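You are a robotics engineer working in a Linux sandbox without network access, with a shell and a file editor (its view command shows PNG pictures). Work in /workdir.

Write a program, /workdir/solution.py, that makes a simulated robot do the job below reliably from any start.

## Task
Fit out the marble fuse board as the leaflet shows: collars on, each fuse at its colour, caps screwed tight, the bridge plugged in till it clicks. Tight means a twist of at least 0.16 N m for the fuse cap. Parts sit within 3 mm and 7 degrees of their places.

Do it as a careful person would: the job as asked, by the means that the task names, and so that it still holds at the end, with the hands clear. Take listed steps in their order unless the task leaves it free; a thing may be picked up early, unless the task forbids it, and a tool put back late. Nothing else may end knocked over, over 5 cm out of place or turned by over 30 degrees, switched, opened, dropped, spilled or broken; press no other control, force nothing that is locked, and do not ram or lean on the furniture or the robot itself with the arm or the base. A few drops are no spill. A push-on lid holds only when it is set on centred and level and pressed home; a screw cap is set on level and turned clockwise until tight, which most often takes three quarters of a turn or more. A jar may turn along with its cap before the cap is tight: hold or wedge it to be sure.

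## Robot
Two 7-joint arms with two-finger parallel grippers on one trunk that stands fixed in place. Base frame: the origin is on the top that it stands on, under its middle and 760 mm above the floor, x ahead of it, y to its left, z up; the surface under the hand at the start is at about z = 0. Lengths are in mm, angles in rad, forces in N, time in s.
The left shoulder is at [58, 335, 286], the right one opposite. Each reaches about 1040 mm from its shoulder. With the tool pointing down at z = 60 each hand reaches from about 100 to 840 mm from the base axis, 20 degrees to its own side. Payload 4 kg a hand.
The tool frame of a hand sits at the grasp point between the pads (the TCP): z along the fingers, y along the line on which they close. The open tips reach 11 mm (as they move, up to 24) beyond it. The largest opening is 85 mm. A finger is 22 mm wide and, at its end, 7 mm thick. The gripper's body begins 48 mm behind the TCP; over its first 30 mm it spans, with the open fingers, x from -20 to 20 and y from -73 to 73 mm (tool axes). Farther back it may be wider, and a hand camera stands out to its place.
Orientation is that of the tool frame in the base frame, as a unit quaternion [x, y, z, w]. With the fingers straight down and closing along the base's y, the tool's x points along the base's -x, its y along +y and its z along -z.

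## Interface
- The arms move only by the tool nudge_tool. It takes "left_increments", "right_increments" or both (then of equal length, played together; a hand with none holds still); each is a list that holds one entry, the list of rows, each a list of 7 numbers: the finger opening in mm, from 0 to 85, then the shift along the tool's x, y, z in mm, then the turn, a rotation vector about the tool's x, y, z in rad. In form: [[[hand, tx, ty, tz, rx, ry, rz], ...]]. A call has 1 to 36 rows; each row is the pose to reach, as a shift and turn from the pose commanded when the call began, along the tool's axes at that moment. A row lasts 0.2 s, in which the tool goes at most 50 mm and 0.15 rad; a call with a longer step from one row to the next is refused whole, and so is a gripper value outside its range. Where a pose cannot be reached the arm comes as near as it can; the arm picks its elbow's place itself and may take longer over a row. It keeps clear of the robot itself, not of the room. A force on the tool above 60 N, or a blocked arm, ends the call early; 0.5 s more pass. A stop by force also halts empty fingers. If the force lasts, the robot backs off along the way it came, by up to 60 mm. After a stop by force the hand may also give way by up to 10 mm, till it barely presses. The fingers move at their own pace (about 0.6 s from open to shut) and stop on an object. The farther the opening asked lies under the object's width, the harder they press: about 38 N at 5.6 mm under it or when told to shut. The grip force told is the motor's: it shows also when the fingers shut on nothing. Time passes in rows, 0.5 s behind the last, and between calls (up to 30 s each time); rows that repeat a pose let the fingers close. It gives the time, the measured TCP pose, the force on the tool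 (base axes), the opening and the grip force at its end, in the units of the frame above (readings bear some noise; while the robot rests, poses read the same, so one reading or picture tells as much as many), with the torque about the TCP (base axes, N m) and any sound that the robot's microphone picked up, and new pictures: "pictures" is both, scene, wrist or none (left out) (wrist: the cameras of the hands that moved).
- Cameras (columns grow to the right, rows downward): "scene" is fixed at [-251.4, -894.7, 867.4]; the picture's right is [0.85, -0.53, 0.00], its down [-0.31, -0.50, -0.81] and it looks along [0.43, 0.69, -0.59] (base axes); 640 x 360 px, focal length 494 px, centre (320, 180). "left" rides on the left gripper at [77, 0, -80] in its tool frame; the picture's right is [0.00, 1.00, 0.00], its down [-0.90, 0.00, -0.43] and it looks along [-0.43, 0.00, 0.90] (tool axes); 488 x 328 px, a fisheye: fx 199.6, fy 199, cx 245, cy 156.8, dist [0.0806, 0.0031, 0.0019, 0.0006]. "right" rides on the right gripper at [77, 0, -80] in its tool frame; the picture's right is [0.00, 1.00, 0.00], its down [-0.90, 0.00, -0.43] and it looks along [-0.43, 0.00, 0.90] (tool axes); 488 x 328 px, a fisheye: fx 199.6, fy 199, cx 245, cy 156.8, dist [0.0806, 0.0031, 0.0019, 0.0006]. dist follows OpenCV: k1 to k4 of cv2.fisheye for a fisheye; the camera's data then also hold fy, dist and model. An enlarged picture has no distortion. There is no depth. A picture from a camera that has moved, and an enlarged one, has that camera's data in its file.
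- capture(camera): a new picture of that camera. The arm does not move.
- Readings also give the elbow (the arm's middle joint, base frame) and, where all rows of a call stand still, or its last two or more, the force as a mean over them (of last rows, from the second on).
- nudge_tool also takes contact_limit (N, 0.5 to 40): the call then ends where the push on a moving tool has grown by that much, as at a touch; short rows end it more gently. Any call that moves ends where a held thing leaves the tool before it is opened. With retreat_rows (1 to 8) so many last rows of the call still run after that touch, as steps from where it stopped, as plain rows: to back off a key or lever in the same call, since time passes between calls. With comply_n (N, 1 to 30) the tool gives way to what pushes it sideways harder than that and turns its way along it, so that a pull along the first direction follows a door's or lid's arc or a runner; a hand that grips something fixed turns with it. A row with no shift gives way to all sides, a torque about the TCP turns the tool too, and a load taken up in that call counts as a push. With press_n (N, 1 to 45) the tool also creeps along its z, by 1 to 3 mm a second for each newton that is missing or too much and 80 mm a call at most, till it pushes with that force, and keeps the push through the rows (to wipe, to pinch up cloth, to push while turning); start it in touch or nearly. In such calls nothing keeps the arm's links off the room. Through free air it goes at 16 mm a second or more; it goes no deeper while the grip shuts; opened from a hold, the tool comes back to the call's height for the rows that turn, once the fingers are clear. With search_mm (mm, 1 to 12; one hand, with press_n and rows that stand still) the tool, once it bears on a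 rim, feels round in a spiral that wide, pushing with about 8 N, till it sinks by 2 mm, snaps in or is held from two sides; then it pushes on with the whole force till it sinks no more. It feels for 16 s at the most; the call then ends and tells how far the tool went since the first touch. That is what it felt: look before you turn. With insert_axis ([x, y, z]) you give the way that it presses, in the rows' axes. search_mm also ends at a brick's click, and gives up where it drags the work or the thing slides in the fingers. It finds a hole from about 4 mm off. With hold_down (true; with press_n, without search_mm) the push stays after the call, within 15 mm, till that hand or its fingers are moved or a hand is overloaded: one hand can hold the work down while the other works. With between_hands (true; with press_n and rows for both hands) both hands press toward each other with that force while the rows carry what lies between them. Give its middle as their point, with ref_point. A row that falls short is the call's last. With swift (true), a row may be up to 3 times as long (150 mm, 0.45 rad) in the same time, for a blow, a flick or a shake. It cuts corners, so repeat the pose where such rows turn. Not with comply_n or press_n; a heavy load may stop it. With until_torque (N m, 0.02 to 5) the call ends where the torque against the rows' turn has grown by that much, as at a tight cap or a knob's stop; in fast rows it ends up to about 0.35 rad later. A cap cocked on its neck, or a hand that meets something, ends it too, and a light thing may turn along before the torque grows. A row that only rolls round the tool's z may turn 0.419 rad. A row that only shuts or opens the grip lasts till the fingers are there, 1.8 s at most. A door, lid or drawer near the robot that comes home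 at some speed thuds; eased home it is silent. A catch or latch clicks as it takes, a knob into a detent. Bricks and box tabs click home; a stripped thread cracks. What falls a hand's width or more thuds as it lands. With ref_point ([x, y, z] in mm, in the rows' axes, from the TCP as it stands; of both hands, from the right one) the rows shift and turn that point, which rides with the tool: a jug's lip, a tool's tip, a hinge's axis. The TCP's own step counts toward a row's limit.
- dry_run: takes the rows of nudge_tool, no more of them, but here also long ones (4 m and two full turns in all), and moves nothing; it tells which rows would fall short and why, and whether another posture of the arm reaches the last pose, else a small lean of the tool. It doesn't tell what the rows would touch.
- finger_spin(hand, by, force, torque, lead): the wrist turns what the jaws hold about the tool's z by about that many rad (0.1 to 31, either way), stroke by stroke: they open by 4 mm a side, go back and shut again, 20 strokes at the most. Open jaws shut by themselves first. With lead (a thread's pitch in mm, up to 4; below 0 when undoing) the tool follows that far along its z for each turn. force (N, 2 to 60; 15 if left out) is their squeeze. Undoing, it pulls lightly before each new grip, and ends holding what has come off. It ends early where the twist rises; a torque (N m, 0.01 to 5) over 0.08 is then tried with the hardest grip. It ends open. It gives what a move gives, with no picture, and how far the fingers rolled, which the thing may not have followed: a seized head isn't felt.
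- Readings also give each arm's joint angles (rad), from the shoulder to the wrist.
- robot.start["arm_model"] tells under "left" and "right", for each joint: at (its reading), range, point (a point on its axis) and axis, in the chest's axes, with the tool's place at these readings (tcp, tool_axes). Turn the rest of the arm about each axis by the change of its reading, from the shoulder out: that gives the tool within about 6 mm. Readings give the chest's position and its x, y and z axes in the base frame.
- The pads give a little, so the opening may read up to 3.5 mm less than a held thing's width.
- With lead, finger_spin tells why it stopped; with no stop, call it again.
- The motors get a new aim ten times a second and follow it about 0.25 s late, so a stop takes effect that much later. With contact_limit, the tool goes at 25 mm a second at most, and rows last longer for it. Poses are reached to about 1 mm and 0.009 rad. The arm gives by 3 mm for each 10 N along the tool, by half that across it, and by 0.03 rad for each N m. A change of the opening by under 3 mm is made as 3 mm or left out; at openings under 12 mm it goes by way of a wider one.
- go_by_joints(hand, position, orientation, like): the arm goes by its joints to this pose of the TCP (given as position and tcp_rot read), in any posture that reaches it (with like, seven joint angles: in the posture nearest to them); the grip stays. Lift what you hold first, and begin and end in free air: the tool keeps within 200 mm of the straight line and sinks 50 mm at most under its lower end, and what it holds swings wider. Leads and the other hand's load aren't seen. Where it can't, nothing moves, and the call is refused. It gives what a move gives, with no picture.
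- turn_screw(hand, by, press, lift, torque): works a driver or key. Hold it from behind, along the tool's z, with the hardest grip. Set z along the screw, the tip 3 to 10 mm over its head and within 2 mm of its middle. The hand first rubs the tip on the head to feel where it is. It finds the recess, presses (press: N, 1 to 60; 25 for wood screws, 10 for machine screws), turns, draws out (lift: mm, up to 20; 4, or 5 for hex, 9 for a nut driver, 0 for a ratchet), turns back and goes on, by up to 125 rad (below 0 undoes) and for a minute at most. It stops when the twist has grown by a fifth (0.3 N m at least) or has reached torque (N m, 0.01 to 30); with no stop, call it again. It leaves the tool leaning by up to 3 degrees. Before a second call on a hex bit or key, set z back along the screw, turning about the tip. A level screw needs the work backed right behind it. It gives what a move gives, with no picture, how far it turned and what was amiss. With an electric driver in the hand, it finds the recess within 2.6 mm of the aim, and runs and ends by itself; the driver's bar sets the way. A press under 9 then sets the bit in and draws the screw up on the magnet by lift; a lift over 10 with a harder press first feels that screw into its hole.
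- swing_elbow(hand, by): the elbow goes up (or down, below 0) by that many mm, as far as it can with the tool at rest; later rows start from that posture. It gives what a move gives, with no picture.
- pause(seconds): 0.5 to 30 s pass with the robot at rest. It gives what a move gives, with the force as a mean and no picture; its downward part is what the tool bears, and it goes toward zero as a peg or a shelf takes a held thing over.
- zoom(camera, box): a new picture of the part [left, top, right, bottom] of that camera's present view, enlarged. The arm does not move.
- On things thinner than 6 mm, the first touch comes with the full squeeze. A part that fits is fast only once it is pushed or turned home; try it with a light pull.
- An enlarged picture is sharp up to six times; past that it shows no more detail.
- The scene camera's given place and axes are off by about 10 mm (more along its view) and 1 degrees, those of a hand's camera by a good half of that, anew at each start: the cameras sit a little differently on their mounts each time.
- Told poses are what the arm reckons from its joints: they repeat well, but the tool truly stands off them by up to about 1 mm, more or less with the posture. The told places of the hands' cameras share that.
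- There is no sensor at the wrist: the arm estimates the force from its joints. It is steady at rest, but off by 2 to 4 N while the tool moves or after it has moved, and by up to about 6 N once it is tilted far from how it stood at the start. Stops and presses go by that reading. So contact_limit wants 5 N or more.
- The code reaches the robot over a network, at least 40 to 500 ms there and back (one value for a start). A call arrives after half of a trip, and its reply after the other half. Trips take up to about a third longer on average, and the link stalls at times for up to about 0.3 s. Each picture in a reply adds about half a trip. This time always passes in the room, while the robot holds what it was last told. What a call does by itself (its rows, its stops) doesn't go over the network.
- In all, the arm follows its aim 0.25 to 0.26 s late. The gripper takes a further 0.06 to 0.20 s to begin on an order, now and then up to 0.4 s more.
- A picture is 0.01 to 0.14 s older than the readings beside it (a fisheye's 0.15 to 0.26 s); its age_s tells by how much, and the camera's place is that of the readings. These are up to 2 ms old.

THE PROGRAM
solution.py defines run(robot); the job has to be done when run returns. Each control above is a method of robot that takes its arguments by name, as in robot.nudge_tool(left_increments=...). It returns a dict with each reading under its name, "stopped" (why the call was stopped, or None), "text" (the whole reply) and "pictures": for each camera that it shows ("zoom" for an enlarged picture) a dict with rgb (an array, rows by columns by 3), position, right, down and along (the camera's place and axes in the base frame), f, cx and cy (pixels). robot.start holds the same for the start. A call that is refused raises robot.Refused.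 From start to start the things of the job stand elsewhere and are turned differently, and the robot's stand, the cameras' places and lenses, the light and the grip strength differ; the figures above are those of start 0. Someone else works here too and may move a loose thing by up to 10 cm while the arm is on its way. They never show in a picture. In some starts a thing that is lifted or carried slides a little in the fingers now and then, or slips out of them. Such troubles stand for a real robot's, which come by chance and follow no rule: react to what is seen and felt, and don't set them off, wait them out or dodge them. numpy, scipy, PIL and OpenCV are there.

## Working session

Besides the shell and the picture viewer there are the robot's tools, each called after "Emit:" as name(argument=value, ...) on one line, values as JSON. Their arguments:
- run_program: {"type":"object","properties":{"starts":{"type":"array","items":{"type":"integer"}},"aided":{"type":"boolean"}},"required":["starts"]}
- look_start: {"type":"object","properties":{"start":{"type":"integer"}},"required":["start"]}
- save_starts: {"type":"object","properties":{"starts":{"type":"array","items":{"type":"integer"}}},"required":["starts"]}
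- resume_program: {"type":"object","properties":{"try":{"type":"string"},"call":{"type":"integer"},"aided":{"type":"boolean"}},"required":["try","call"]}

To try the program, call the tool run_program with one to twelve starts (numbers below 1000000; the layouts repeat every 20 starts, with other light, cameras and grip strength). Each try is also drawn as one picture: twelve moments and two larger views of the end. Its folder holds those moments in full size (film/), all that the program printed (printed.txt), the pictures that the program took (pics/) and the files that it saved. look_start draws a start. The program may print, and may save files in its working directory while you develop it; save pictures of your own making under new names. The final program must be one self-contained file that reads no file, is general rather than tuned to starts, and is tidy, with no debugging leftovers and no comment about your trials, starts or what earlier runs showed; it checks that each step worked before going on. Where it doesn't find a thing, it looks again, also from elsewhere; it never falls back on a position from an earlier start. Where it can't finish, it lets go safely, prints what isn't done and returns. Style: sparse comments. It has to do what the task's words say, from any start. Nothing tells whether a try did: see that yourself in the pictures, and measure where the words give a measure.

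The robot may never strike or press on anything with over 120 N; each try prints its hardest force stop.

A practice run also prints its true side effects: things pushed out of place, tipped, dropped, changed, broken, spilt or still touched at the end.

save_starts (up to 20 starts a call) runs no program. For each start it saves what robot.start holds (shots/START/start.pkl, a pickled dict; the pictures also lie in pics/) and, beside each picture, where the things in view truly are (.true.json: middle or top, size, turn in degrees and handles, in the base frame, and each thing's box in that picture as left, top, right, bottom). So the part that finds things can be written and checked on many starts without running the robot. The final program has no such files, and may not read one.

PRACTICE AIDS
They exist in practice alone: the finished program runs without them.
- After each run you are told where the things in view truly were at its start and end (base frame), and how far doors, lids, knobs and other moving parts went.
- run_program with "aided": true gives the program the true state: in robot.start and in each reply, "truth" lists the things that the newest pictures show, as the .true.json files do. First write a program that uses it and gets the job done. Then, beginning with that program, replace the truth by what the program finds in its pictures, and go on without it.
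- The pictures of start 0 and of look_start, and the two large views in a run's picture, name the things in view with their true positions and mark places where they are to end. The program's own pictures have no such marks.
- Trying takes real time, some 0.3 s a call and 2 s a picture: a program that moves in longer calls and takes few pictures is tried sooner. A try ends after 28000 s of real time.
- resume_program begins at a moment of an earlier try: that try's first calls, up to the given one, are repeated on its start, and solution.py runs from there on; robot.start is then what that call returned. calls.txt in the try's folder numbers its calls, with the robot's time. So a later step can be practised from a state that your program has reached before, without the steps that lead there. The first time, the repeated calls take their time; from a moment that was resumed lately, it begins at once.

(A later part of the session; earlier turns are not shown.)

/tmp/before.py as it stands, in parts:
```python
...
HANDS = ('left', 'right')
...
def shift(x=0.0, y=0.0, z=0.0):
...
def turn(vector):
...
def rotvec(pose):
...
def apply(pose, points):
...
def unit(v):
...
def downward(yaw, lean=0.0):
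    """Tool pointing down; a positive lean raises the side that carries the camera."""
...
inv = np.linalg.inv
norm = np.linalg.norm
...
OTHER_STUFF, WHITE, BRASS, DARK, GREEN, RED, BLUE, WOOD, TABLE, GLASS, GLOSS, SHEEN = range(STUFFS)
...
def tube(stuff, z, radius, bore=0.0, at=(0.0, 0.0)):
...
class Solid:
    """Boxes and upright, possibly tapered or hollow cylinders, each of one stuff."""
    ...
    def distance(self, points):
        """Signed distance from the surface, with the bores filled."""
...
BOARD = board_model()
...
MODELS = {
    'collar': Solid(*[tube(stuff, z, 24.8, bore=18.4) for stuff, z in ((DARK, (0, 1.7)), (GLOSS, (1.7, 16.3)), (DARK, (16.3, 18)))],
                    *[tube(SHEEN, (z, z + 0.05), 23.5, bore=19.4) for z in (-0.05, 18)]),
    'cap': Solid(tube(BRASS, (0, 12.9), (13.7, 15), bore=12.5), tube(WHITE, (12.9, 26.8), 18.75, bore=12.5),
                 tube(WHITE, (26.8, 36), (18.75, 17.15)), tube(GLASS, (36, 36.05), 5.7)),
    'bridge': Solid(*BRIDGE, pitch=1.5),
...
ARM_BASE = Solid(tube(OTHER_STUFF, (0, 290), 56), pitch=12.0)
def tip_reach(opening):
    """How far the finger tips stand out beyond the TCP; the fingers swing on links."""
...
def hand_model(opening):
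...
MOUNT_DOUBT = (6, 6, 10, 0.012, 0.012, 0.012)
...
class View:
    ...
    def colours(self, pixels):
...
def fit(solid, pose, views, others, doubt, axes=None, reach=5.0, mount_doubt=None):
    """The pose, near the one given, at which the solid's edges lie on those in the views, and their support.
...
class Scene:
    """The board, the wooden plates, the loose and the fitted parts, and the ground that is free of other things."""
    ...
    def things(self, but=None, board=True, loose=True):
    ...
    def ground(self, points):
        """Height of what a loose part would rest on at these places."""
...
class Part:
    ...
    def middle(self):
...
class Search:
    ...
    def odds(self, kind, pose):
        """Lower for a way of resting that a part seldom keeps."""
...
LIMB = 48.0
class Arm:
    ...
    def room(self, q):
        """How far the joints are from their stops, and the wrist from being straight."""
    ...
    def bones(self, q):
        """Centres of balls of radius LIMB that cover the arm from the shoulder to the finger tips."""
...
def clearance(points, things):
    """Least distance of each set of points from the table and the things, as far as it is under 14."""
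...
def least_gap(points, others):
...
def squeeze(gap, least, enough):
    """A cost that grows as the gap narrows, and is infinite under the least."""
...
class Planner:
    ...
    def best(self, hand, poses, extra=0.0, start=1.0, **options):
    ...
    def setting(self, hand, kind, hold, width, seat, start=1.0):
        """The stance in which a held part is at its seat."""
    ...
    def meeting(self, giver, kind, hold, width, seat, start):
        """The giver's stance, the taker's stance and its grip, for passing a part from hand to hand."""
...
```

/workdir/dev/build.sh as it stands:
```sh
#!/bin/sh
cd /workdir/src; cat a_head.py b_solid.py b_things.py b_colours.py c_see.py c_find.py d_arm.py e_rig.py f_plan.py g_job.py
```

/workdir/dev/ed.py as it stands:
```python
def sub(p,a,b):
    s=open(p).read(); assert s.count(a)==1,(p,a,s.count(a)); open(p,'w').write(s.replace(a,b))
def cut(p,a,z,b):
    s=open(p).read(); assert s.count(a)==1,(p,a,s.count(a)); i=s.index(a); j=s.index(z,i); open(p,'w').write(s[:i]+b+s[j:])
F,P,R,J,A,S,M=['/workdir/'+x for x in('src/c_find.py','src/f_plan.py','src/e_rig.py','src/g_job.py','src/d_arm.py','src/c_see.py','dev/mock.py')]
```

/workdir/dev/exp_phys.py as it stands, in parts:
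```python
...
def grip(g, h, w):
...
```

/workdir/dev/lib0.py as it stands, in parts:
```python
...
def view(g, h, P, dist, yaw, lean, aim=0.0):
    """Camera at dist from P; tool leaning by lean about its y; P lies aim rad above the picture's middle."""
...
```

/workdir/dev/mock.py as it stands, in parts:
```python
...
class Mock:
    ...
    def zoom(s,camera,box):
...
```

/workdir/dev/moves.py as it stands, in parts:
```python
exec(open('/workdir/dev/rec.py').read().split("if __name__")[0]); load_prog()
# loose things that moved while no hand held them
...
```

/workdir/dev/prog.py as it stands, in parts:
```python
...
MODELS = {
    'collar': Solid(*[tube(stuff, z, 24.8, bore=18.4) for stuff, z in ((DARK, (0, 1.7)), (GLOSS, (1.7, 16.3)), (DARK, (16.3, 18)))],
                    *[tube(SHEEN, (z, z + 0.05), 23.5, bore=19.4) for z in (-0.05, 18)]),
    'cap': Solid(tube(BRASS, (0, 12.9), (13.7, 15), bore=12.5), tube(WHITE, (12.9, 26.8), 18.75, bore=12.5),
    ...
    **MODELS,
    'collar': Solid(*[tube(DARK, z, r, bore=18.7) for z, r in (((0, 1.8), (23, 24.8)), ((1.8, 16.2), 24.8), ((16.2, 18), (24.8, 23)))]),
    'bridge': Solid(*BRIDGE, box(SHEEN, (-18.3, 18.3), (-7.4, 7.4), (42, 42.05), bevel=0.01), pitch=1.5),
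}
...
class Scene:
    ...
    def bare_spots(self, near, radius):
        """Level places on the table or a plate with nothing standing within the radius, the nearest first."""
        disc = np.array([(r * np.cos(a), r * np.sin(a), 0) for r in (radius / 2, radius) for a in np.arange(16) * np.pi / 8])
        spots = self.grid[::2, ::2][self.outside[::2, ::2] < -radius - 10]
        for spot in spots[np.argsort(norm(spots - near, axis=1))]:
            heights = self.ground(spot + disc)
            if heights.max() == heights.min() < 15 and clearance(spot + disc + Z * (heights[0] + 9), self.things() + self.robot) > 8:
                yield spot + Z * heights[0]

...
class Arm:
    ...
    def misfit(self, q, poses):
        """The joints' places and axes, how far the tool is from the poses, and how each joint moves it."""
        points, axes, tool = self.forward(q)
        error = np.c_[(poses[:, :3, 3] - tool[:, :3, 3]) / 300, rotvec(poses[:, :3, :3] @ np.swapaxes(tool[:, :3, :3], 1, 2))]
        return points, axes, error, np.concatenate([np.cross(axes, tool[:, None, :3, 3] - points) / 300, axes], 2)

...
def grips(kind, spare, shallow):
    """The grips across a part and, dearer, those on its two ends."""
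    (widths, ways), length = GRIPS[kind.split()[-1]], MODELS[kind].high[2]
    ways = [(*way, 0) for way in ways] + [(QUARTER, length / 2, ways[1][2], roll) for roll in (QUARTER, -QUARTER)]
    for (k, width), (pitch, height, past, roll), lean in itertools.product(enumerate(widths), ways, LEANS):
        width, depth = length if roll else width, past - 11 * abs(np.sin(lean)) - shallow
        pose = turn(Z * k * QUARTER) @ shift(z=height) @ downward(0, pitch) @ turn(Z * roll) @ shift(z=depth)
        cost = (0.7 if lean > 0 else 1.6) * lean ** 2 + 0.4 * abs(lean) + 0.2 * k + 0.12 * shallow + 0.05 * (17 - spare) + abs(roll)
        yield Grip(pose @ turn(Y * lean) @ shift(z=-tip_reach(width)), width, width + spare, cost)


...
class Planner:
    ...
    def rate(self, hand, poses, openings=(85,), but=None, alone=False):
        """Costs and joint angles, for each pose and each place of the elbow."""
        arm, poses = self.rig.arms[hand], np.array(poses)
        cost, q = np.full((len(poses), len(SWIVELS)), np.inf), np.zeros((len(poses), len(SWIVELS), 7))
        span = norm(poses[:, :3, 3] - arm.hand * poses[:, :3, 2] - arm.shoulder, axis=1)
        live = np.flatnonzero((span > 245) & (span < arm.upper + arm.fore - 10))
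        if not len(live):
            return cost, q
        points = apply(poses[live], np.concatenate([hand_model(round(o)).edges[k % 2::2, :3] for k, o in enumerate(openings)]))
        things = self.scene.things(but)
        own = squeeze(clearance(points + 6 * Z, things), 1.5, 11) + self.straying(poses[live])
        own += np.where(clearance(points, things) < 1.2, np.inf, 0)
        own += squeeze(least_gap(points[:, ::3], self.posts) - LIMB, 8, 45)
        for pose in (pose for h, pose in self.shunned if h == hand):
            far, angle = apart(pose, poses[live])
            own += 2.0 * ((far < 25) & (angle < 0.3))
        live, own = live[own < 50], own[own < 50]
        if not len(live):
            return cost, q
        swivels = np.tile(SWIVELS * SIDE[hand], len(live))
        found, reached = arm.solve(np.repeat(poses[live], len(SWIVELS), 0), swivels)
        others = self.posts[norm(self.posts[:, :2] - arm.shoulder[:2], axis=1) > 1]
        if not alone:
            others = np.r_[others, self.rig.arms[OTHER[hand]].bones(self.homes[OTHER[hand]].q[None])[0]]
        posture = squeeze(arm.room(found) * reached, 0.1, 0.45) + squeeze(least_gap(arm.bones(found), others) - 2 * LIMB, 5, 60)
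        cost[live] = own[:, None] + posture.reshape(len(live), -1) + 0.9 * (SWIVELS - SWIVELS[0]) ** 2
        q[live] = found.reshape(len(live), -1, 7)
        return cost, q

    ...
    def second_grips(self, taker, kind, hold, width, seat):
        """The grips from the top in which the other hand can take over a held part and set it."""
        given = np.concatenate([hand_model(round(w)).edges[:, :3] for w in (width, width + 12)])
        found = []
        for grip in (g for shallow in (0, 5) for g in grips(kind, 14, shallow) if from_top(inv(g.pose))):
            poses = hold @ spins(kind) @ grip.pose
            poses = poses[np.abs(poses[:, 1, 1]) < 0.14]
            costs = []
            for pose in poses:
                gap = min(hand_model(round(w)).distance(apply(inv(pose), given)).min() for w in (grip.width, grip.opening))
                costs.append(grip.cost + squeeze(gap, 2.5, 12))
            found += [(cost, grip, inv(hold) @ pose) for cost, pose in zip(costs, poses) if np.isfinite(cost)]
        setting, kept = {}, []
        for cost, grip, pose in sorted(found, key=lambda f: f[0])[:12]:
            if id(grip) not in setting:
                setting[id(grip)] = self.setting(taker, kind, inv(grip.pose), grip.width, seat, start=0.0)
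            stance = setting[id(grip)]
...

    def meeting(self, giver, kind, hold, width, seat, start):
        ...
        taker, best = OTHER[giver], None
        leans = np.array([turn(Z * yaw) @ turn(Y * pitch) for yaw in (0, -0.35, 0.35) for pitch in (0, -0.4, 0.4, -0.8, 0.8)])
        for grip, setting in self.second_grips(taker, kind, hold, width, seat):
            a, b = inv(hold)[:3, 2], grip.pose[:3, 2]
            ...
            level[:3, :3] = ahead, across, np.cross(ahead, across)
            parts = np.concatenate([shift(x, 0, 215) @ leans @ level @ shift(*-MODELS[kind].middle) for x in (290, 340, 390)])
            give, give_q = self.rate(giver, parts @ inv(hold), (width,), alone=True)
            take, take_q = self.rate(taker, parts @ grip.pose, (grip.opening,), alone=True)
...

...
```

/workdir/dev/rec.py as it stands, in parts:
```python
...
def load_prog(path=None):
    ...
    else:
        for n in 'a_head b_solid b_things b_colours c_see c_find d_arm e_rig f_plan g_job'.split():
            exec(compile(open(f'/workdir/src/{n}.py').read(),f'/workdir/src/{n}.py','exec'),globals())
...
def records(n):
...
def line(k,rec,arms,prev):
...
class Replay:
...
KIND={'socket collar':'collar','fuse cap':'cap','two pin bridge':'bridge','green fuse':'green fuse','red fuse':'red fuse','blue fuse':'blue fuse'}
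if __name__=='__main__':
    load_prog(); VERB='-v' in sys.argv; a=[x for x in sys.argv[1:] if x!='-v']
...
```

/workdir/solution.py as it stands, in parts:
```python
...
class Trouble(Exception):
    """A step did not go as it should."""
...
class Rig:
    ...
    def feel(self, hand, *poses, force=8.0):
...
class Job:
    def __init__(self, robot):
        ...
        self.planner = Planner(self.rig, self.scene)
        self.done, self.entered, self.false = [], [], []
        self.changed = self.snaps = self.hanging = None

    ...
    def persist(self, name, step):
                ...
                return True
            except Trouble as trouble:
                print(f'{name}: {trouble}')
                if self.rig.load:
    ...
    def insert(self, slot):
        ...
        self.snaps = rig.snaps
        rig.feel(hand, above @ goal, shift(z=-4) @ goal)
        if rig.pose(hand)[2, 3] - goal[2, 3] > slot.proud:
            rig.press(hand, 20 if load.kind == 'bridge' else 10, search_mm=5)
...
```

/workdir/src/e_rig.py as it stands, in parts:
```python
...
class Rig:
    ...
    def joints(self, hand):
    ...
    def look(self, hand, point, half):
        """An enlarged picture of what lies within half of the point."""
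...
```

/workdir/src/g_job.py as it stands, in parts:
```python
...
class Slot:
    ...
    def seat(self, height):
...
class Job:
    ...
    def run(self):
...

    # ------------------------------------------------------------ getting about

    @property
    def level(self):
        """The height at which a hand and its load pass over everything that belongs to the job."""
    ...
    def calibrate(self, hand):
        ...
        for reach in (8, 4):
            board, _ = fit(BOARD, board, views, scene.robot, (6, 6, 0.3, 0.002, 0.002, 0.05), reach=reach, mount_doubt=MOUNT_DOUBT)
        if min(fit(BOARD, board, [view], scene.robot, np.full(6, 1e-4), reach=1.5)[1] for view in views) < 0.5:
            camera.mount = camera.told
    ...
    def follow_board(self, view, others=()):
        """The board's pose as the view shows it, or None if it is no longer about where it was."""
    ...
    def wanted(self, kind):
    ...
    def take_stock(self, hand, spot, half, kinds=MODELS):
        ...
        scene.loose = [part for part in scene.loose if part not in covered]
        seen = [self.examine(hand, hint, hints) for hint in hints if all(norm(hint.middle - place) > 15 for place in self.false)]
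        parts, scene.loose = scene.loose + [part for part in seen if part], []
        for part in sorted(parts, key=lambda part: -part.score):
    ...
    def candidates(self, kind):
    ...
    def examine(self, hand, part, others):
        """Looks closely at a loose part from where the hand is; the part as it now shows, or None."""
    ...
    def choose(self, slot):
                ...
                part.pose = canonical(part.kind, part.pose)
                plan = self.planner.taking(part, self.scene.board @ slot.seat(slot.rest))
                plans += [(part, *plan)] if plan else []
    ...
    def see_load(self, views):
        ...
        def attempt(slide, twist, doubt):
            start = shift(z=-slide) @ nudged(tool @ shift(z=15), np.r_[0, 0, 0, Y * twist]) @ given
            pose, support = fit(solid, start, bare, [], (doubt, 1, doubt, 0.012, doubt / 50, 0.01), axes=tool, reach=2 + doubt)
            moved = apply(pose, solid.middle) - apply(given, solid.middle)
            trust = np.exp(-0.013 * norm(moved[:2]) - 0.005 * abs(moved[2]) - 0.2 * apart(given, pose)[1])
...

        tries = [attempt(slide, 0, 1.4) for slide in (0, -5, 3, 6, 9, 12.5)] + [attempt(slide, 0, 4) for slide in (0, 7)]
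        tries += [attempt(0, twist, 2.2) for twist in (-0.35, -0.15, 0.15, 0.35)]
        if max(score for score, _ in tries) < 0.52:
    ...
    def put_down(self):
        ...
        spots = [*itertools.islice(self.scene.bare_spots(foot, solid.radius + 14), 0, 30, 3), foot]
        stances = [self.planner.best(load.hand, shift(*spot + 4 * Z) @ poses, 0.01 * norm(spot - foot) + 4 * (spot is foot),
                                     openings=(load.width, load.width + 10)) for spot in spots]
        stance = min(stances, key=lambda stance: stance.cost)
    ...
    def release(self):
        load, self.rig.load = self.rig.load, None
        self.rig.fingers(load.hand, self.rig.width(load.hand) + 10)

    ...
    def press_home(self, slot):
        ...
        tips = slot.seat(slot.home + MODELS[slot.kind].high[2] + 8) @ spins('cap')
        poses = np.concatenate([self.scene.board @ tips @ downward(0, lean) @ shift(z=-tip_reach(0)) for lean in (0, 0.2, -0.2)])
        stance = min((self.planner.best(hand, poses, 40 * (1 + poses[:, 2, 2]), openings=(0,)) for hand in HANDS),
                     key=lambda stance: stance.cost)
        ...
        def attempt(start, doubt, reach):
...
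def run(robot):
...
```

```bash
cd /workdir; cp -r src /tmp/src_b013; python3 - <<'E'
import re
def rep(f,n,new):
    EDITS.setdefault(f,{})[n]=new
EDITS={}
rep('b_things',36,"""    'collar': Solid(*[tube(stuff, z, 24.8, bore=18.4)
                      for stuff, z in ((DARK, (0, 1.7)), (GLOSS, (1.7, 16.3)), (DARK, (16.3, 18)))],""")
rep('b_things',45,"""    'collar': Solid(*[tube(DARK, z, r, bore=18.7)
                      for z, r in (((0, 1.8), (23, 24.8)), ((1.8, 16.2), 24.8), ((16.2, 18), (24.8, 23)))]),""")
rep('c_find',39,"""        disc = np.array([(r * np.cos(a), r * np.sin(a), 0)
                         for r in (radius / 2, radius) for a in np.arange(16) * np.pi / 8])""")
rep('c_find',43,"""            level = heights.max() == heights.min() < 15
            if level and clearance(spot + disc + Z * (heights[0] + 9), self.things() + self.robot) > 8:""")
rep('c_find',51,"""        things = self.things(loose=False) + sure + self.robot
        corners = [apply(pose, solid.edges[::5, :3])[:, :2] for solid, pose in things]""")
rep('c_find',113,"""        near = itertools.product((0, -9, 9, -18, 18), repeat=2)
        poses = [] if expected is None else [shift(*by) @ expected for by in near]""")
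rep('c_find',119,"""                yaw = np.arctan2(*(b - a)[1::-1])
                poses.append(shift(*(a + b)[:2] / 2) @ turn(Z * yaw) @ shift(-(x_a + x_b) / 2, 58))""")
rep('c_find',265,"""                distinct = all(score > 0.6 * s and t[:3, 2] @ pose[:3, 2] < 0.9 for s, t in rivals)
                if score > 0.16 and len(rivals) < 4 and distinct:""")
rep('c_find',283,"""        levels = set(heights if thorough else self.scene.ground(middle[None]))
        starts = [(level, np.zeros(3), 0.025) for level in levels]""")
rep('c_find',309,"""        score = float(np.sqrt(support * colours)) * self.odds(kind, pose)
        return Part(kind, shift(*sight * sunk / sight[2]) @ pose, score)""")
rep('d_arm',42,"""        error = np.c_[(poses[:, :3, 3] - tool[:, :3, 3]) / 300,
                      rotvec(poses[:, :3, :3] @ np.swapaxes(tool[:, :3, :3], 1, 2))]""")
rep('e_rig',178,"""        frame = np.r_[centre - side, centre + side].astype(int).tolist()
        picture = self.robot.zoom(camera=hand, box=frame)['pictures']['zoom']""")
rep('f_plan',12,"""WRIST = Solid(*[tube(DARK, (z - 60, z), 52) for z in (-170, -280)], pitch=25)
SHELL = np.r_[hand_model(60).edges[::5, :3], WRIST.edges[:, :3]]""")
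rep('f_plan',41,"""        cost = (0.7 if lean > 0 else 1.6) * lean ** 2 + 0.4 * abs(lean) + 0.2 * k
        cost += 0.12 * shallow + 0.05 * (17 - spare) + abs(roll)""")
rep('f_plan',112,"""        outline = np.concatenate([hand_model(round(o)).edges[k % 2::2, :3] for k, o in enumerate(openings)])
        points = apply(poses[live], outline)""")
rep('f_plan',128,"""        posture = squeeze(arm.room(found) * reached, 0.1, 0.45)
        posture += squeeze(least_gap(arm.bones(found), others) - 2 * LIMB, 5, 60)""")
rep('f_plan',140,'''        """Poses and joint angles of a way on which the joints turn about evenly, the hand and load above the level."""''')
rep('f_plan',221,"""                gap = min(hand_model(round(w)).distance(apply(inv(pose), given)).min()
                          for w in (grip.width, grip.opening))""")
rep('f_plan',236,"""        leans = np.array([turn(Z * yaw) @ turn(Y * pitch)
                          for yaw in (0, -0.35, 0.35) for pitch in (0, -0.4, 0.4, -0.8, 0.8)])""")
rep('f_plan',243,"""            parts = np.concatenate([shift(x, 0, 215) @ leans @ level @ shift(*-MODELS[kind].middle)
                                    for x in (290, 340, 390)])""")
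rep('g_job',7,'''    """A part's place on the board; its foot's height clear above it, set down and home; how far it may stand proud."""''')
rep('g_job',43,"""        feet = [(0, 0), *[arm.shoulder[:2] for arm in self.rig.arms.values()]]
        self.scene = Scene([(ARM_BASE, shift(*at)) for at in feet])""")
rep('g_job',86,"""        parking = [functools.partial(self.park, hand) for hand in HANDS]
        for step in (self.withdraw, self.put_down, self.withdraw, *parking):""")
rep('g_job',192,"""        marble = [view.colours(pixels[stuff == WHITE]) for view, pixels, stuff, _ in shown]
        camera.white = np.median(np.concatenate(marble), 0)""")
rep('g_job',195,"""            board, _ = fit(BOARD, board, views, scene.robot, (6, 6, 0.3, 0.002, 0.002, 0.05),
                           reach=reach, mount_doubt=MOUNT_DOUBT)""")
rep('g_job',212,"""            doubt = reach, reach, 0.8, 0.004, 0.004, reach / 130
            pose, support = fit(BOARD, scene.board, [view], others, doubt, reach=reach)""")
rep('g_job',227,"""        load = self.rig.load
        taken = sum(slot.kind == kind for slot in self.scene.fitted) + bool(load and load.kind == kind)""")
rep('g_job',241,"""        seen = [self.examine(hand, hint, hints) for hint in hints
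                if all(norm(hint.middle - place) > 15 for place in self.false)]""")
rep('g_job',244,"""            distinct = all(norm(part.middle - p.middle) > 22 for p in scene.loose)
            if distinct and len(self.candidates(part.kind)) < self.wanted(part.kind):""")
rep('g_job',254,"""        board = self.scene.board[:3, 3]
        if abs(spot[1] - board[1]) < 330 and self.follow_board(self.look(hand, board, 170)) is None:""")
rep('g_job',272,"""        seen = [p for p in seen if p.score > 0.4 and norm(p.middle - part.middle) < 26]
        return max(seen, key=lambda p: p.score, default=None)""")
rep('g_job',337,"""        near = [p for p in self.scene.loose if norm(p.middle - part.middle) < 60]
        top = max(apply(p.pose, p.solid.edges[:, :3])[:, 2].max() for p in near)""")
rep('g_job',339,"""        first = max(rise, rig.pose(hand)[2, 3] - stance.pose[2, 3] - 10)
        rig.line(hand, shift(z=first) @ stance.pose, shift(z=rise) @ stance.pose)""")
rep('g_job',364,"""            pose, support = fit(solid, start, bare, [], (doubt, 1, doubt, 0.012, doubt / 50, 0.01),
                                axes=tool, reach=2 + doubt)""")
rep('g_job',369,"""        tries = [attempt(slide, 0, 1.4) for slide in (0, -5, 3, 6, 9, 12.5)]
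        tries += [attempt(slide, 0, 4) for slide in (0, 7)]""")
rep('g_job',385,"""        plan = self.planner.meeting(giver, load.kind, load.hold, load.width, self.seat(slot), rig.joints(giver))""")
rep('g_job',426,"""        stances = [self.planner.best(load.hand, shift(*spot + 4 * Z) @ poses,
                                     0.01 * norm(spot - foot) + 4 * (spot is foot),""")
rep('g_job',456,"""        upright = turn(unit(tilt) * np.arcsin(norm(tilt)))
        return shift(*place[:3, 3]) @ upright @ shift(*-part[:3, 3]) @ rig.pose(load.hand)""")
rep('g_job',462,"""            stance = self.planner.setting(hand, load.kind, load.hold, load.width, self.seat(slot))""")
rep('g_job',498,"""        poses = np.concatenate([self.scene.board @ tips @ downward(0, lean) @ shift(z=-tip_reach(0))
                                for lean in (0, 0.2, -0.2)])""")
rep('g_job',537,'''        """The part's height if it stands straight in the slot, about as high as expected; it then counts as fitted."""''')
rep('g_job',540,"""        shows = part.score >= max(0.54, self.hanging.score - 0.03)
        if not shows or foot[2] > slot.rest + 5.5 or norm(foot[:2] - slot.place) > 3.5:""")
for f,E in EDITS.items():
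    p=f'/workdir/src/{f}.py'; L=open(p).read().split('\n')
    for n,new in E.items():
        assert len(L[n-1])>120,(f,n); L[n-1]=new
    open(p,'w').write('\n'.join(L))
exec(open('/workdir/dev/ed.py').read())
s=open(J).read(); print(s.count('self.scene.board @ slot.seat(slot.rest)'))
s=s.replace('self.scene.board @ slot.seat(slot.rest)','self.seat(slot)'); open(J,'w').write(s)
sub(J,"""    # ------------------------------------------------------------ getting about
""","""    def seat(self, slot):
        return self.scene.board @ slot.seat(slot.rest)

    # ------------------------------------------------------------ getting about
""")
E
cd src; awk 'length>120 {print FILENAME":"FNR":"$0}' *.py; cd ..; cat > dev/same.py <<'E'
exec(open('/workdir/dev/rec.py').read().split("if __name__")[0]); load_prog()
def flat(x):
    if isinstance(x,dict): return [v for k in sorted(x) for v in flat(x[k])]
    if isinstance(x,(list,tuple)): return [v for y in x for v in flat(y)]
    return [] if isinstance(x,str) else [float(x)]
class Check(Replay):
    worst=0
    def __getattr__(s,name):
        f=Replay.__getattr__(s,name)
        def call(**kw):
            if s.k<len(s.R) and s.R[s.k][0]==name:
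                a,b=flat(kw),flat(s.R[s.k][1])
                d=np.abs(np.subtract(a,b)).max() if len(a)==len(b) else 999
                if d>0.01 and s.worst<=0.01: print('differs first at',s.k,name,d)
                s.worst=max(s.worst,d)
            return f(**kw)
        return call
for n in sys.argv[1:]:
    rb=Check(n)
    try: run(rb)
    except Stop: print('stopped')
    print(n,'calls',rb.k,len(rb.R),'worst',rb.worst,flush=True)
E
(python3 dev/same.py 242 223 > /tmp/s1.txt 2>&1 &); python3 dev/same.py 251 248; sleep 30; cat /tmp/s1.txt
```

```text
3
cap on the green socket: the fingers did not close on the part
The fuse board is fitted out.
251 calls 283 283 worst 0
The fuse board is fitted out.
248 calls 283 283 worst 0
collar on the green socket: the fingers did not close on the part
cap on the red socket: the part slipped out of the fingers
The fuse board is fitted out.
242 calls 355 355 worst 0
The fuse board is fitted out.
223 calls 266 266 worst 0
```

```bash
cd /workdir; grep -H "board" runs/*/printed.txt | grep -v "is fitted out" | cut -c1-200; cat runs/011_start206/printed.txt; python3 - <<E
L=[l.split() for l in open('/workdir/runs/011_start206/calls.txt')]
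s=''.join({'nudge_tool':'n','zoom':'z','dry_run':'D','go_by_joints':'j','finger_spin':'S'}.get(l[3],'?') for l in L if len(l)>3)
print(s)
E
cat > /tmp/touch.py <<'E'
exec(open('/workdir/dev/rec.py').read().split("if __name__")[0]); load_prog()
for n in sys.argv[1:]:
    start,R=records(n); out=[]
    for k,rec in enumerate(R):
        st=[s.split(':')[0] for s in rec[3]]
        if 'feel' in st and 'insert' in st:
            h=[h for h in HANDS if h+'_increments' in rec[1]][0]; r=rec[2]
            nxt=[s.split(':')[0] for s in R[k+1][3]]
            out.append('%s%.0f%s'%('T' if r['stopped'] else '-',r[h+'_force'][2],'p' if 'press' in nxt else ''))
    print(n,*out)
E
python3 /tmp/touch.py 223 224 229 238 242 245 246 248 250 251 256 257
```

```text
runs/003_start2/printed.txt:{'name': 'marble fuse board', 'centre': [281.0, 25.0, 30.0], 'size': [214.0, 150.0, 60.0], 'yaw': 80.0, 'tilt': 0, 'foot_top_z': [0.0, 60.0]}
runs/003_start2/printed.txt:{'name': 'fuse board leaflet', 'centre': [597.0, -159.0, 133.0], 'size': [420.0, 193.0, 265.0], 'yaw': -87.0, 'tilt': 0, 'foot_top_z': [0.0, 265.0]}
runs/003_start2/printed.txt:{'name': 'cap board', 'centre': [260.0, -230.0, 13.0], 'size': [230.0, 150.0, 26.0], 'yaw': -90.0, 'tilt': 0, 'foot_top_z': [0.0, 26.0]}
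runs/010_start109/printed.txt:finding the board: the board does not look as it should
cap on the green socket: the cap is not down and tight yet
cap on the red socket: the cap is not down and tight yet
cap on the blue socket: the cap is not down and tight yet
MEASURE air [(-0.0, -0.04), (0.016, 0.01), (0.025, -0.03), (0.039, -0.08)]
MEASURE cap [(0.0, 0.08), (0.002, 0.32), (0.016, 0.35), (0.027, 0.34), (0.041, 0.37), (0.049, 0.43), (0.061, 0.5)]
bridge: the arm fell short
bridge: the arm fell short
The fuse board is fitted out.
sim time 891 real 4371
nnzzjjjjnnznznznnzzzzzzzzznnnnznznzjjjjjnzzzzznnnnzDnnnnnzDnznnnnznznDnnnnnzDnznnnznzDnnnnnzDnznnnznznDnnnnnzDnznnnznznDnnnnnzDnznnnznzDnnnnnzDnznnnznnnnzDnnnnnzDnznnnnznznnSnznnnznnSnznzDnnnnnzDnznnnznznnSnznjjjnznnSnznznDnnnnnzDnznnnznznnSnznnnznnSnznnnnnnnnnnnnnnnnznDnnnnjjjjjjjjnnzzDnnnnnjjjjjjjjjjjnnnzDnznnnnnnnnnnznznnnnnnnn
223 T1 T1 T1 T1 T0 T-0 T2 T1 T2 T3p
224 T1 T3 T4 T3 T4 T3 T0 T0 T0 T0p
229 T0 T-1 T1 T1 T1 T-1 T-1 T-1 T-1 T0p
238 T2 T-0 T1 -8 T2 T1 T2 T3 T1 T2p
242 T-1 T0 T-2 T-0 T0 T-1 T-2 T0 T-1 T2p
245 T2 T0 T2 T2 T1 T1 T3 T3 T2 -9p
246 T2 T3 T1 -8 T3 T3 T2 T3 T1 T2p
248 T-0 T1 T3 T2 -7 T2 T2 T2 -6 T2
250 T-2 T-2 T0 T0 T-1 T-1 -8 T4 T2 T0p
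251 -7 T0 T1 T1 T2 T0 T1 T1 -6 T2p
256 T2 T2 T1 T1 T0 -8 T2 -6 -7 T1p
257 T1 T-1 T-0 T1 T1 T-1 T1 T2 T4 T1p
```

```bash
cd /workdir; ls runs/011_start206; ls runs/013_start246; python3 - <<'E'
import cv2,numpy as np
a=cv2.imread('/workdir/runs/011_start206/film.png'); 
if a is not None: cv2.imwrite('/workdir/pics/m.png',a[600:1000])
E
```

```text
calls.txt
film.png
printed.txt
program.py
solution.py
calls.txt
calls00.pkl
calls01.pkl
film
film.png
pics
printed.txt
program.py
solution.py
```

View /workdir/pics/m.png

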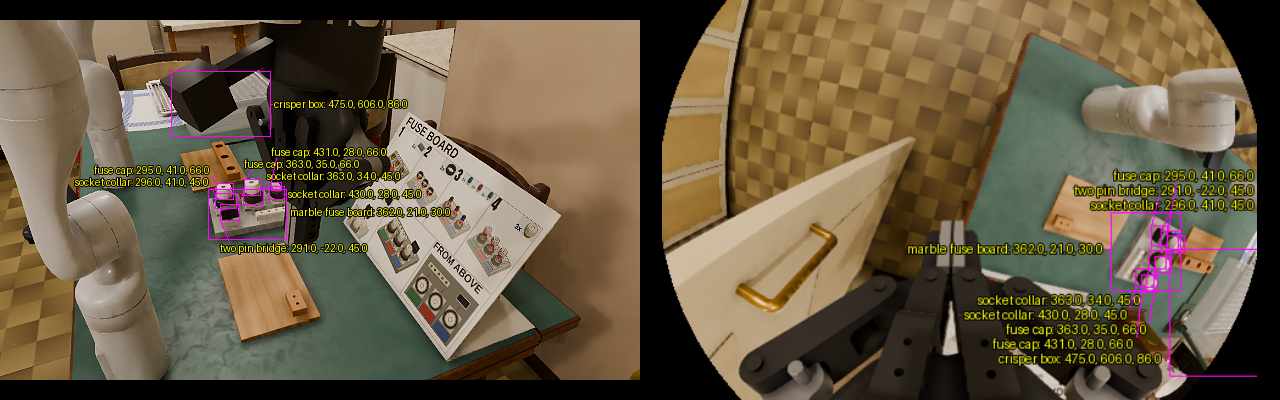

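```bash
cd /workdir; python3 - <<'E'
import cv2,numpy as np,json,glob
best=[]
for d in glob.glob('/workdir/shots/*'):
    for c in ('scene','right','left'):
        try: T=json.load(open(f'{d}/pics/000_{c}.true.json'))['things']
        except Exception as e: continue
        for t in T:
            if 'leaflet' in t['name']:
                b=[v for k,v in t.items() if 'box' in k][0]; best.append(((b[2]-b[0])*(b[3]-b[1]),d,c,b))
best.sort(reverse=True); ims=[]
for _,d,c,b in best[:1]+[x for x in best if x[2]=='scene'][:1]:
    print(d,c,b); a=cv2.imread(f'{d}/pics/000_{c}.png'); b=np.array(b).astype(int); a=a[max(b[1],0):b[3],max(b[0],0):b[2]]
    ims.append(cv2.resize(a,(int(a.shape[1]*640/a.shape[0]),640),interpolation=cv2.INTER_CUBIC))
cv2.imwrite('/workdir/pics/m.png',np.hstack(ims))
E
```

```text
/workdir/shots/17 right [-5, 91, 340, 334]
/workdir/shots/4 scene [387, 60, 623, 262]
```

View /workdir/pics/m.png

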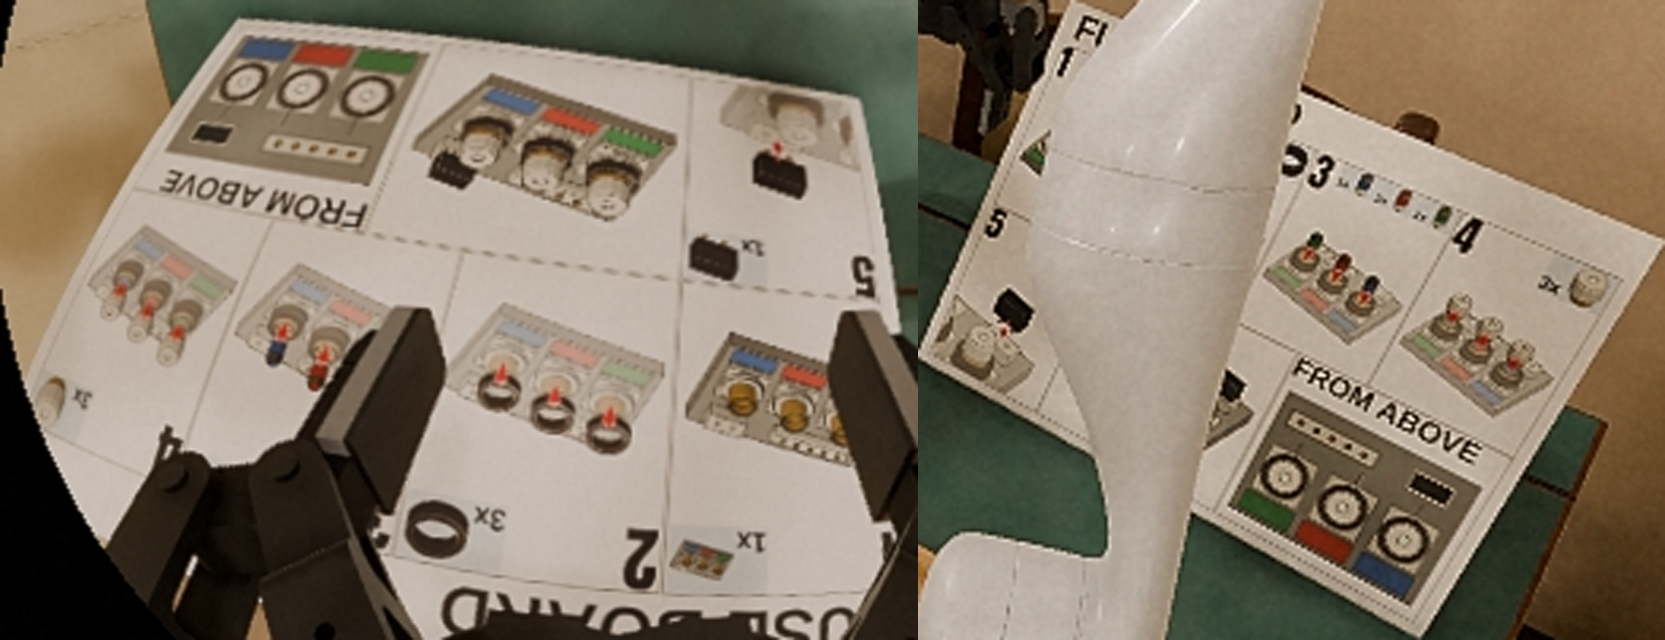

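```bash
cd /workdir; python3 - <<'E'
exec(open('/workdir/dev/ed.py').read())
sub(J,"""        rig.feel(hand, above @ goal, shift(z=-4) @ goal)
""","""        if not rig.feel(hand, above @ goal, shift(z=-9) @ goal):
            raise Trouble('the part meets no seat')
""")
sub(J,"""            except Trouble as trouble:
                print(f'{name}: {trouble}')""","""            except self.mishaps as trouble:
                print(f'{name}: {trouble}')""")
sub(J,"""            except Trouble as trouble:
                print(f'clearing""","""            except self.mishaps as trouble:
                print(f'clearing""")
sub(J,"""        self.done, self.entered, self.false = [], [], []
""","""        self.mishaps = Trouble, robot.Refused, ValueError
        self.done, self.entered, self.false = [], [], []
""")
E
dev/build.sh > solution.py; python3 -c "
import ast;ast.parse(open('/workdir/solution.py').read())"
(timeout 560 python3 -u dev/mock.py "[2,6]" > /tmp/m0.txt 2>&1 &) ; timeout 560 python3 -u dev/mock.py "[12,3]" > /tmp/m1.txt 2>&1; sleep 15; cat /tmp/m0.txt /tmp/m1.txt | cut -c1-150
```

```text
=== layout 2
   [mock 751] search bridge off 0.7
The fuse board is fitted out.
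RESULT True t 765 cpu 63 calls 277 pics 73 byjoints 15 59s {'leaflet': 90, 'mill': 80, 'nut': 29, 'door': 161, 'crisper': 70, 'arms': 122, 'post': 19,
=== layout 6
=== layout 12
   [mock 714] search bridge off 3.0
The fuse board is fitted out.
RESULT True t 734 cpu 50 calls 276 pics 70 byjoints 23 70s {'leaflet': 63, 'mill': 74, 'nut': 23, 'door': 114, 'crisper': 46, 'arms': 132, 'post': 47,
=== layout 3
   [mock 684] search bridge off 0.4
The fuse board is fitted out.
RESULT True t 698 cpu 48 calls 262 pics 73 byjoints 3 11s {'leaflet': 87, 'mill': 104, 'nut': 27, 'door': 130, 'crisper': 50, 'arms': 129, 'post': 95,
```

```bash
cd /workdir; python3 - <<'E'
import ast,re
s=open('solution.py').read(); t=ast.parse(s)
names=set()
for n in ast.walk(t):
    if isinstance(n,(ast.FunctionDef,ast.ClassDef)): names.add(n.name)
    if isinstance(n,ast.Import): names|={a.name for a in n.names}
    if isinstance(n,ast.ImportFrom): names|={a.name for a in n.names}
    if isinstance(n,ast.Name) and isinstance(n.ctx,ast.Store): names.add(n.id)
    if isinstance(n,ast.Attribute) and isinstance(n.ctx,ast.Store): names.add(n.attr)
print([n for n in names if len(re.findall(r'\b'+n+r'\b',s))<2])
print(re.findall(r'.*(?:open\(|truth|pickle|imwrite|print\().*',s))
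E
wc solution.py
```

```text
['__post_init__', 'numpy']
["                print(f'{name}: {trouble}')", "                print(f'clearing the hands: {trouble}')", "        print('Not done: ' + ', '.join(left) if left else 'The fuse board is fitted out.')"]
  2011  12210 100379 solution.py
```

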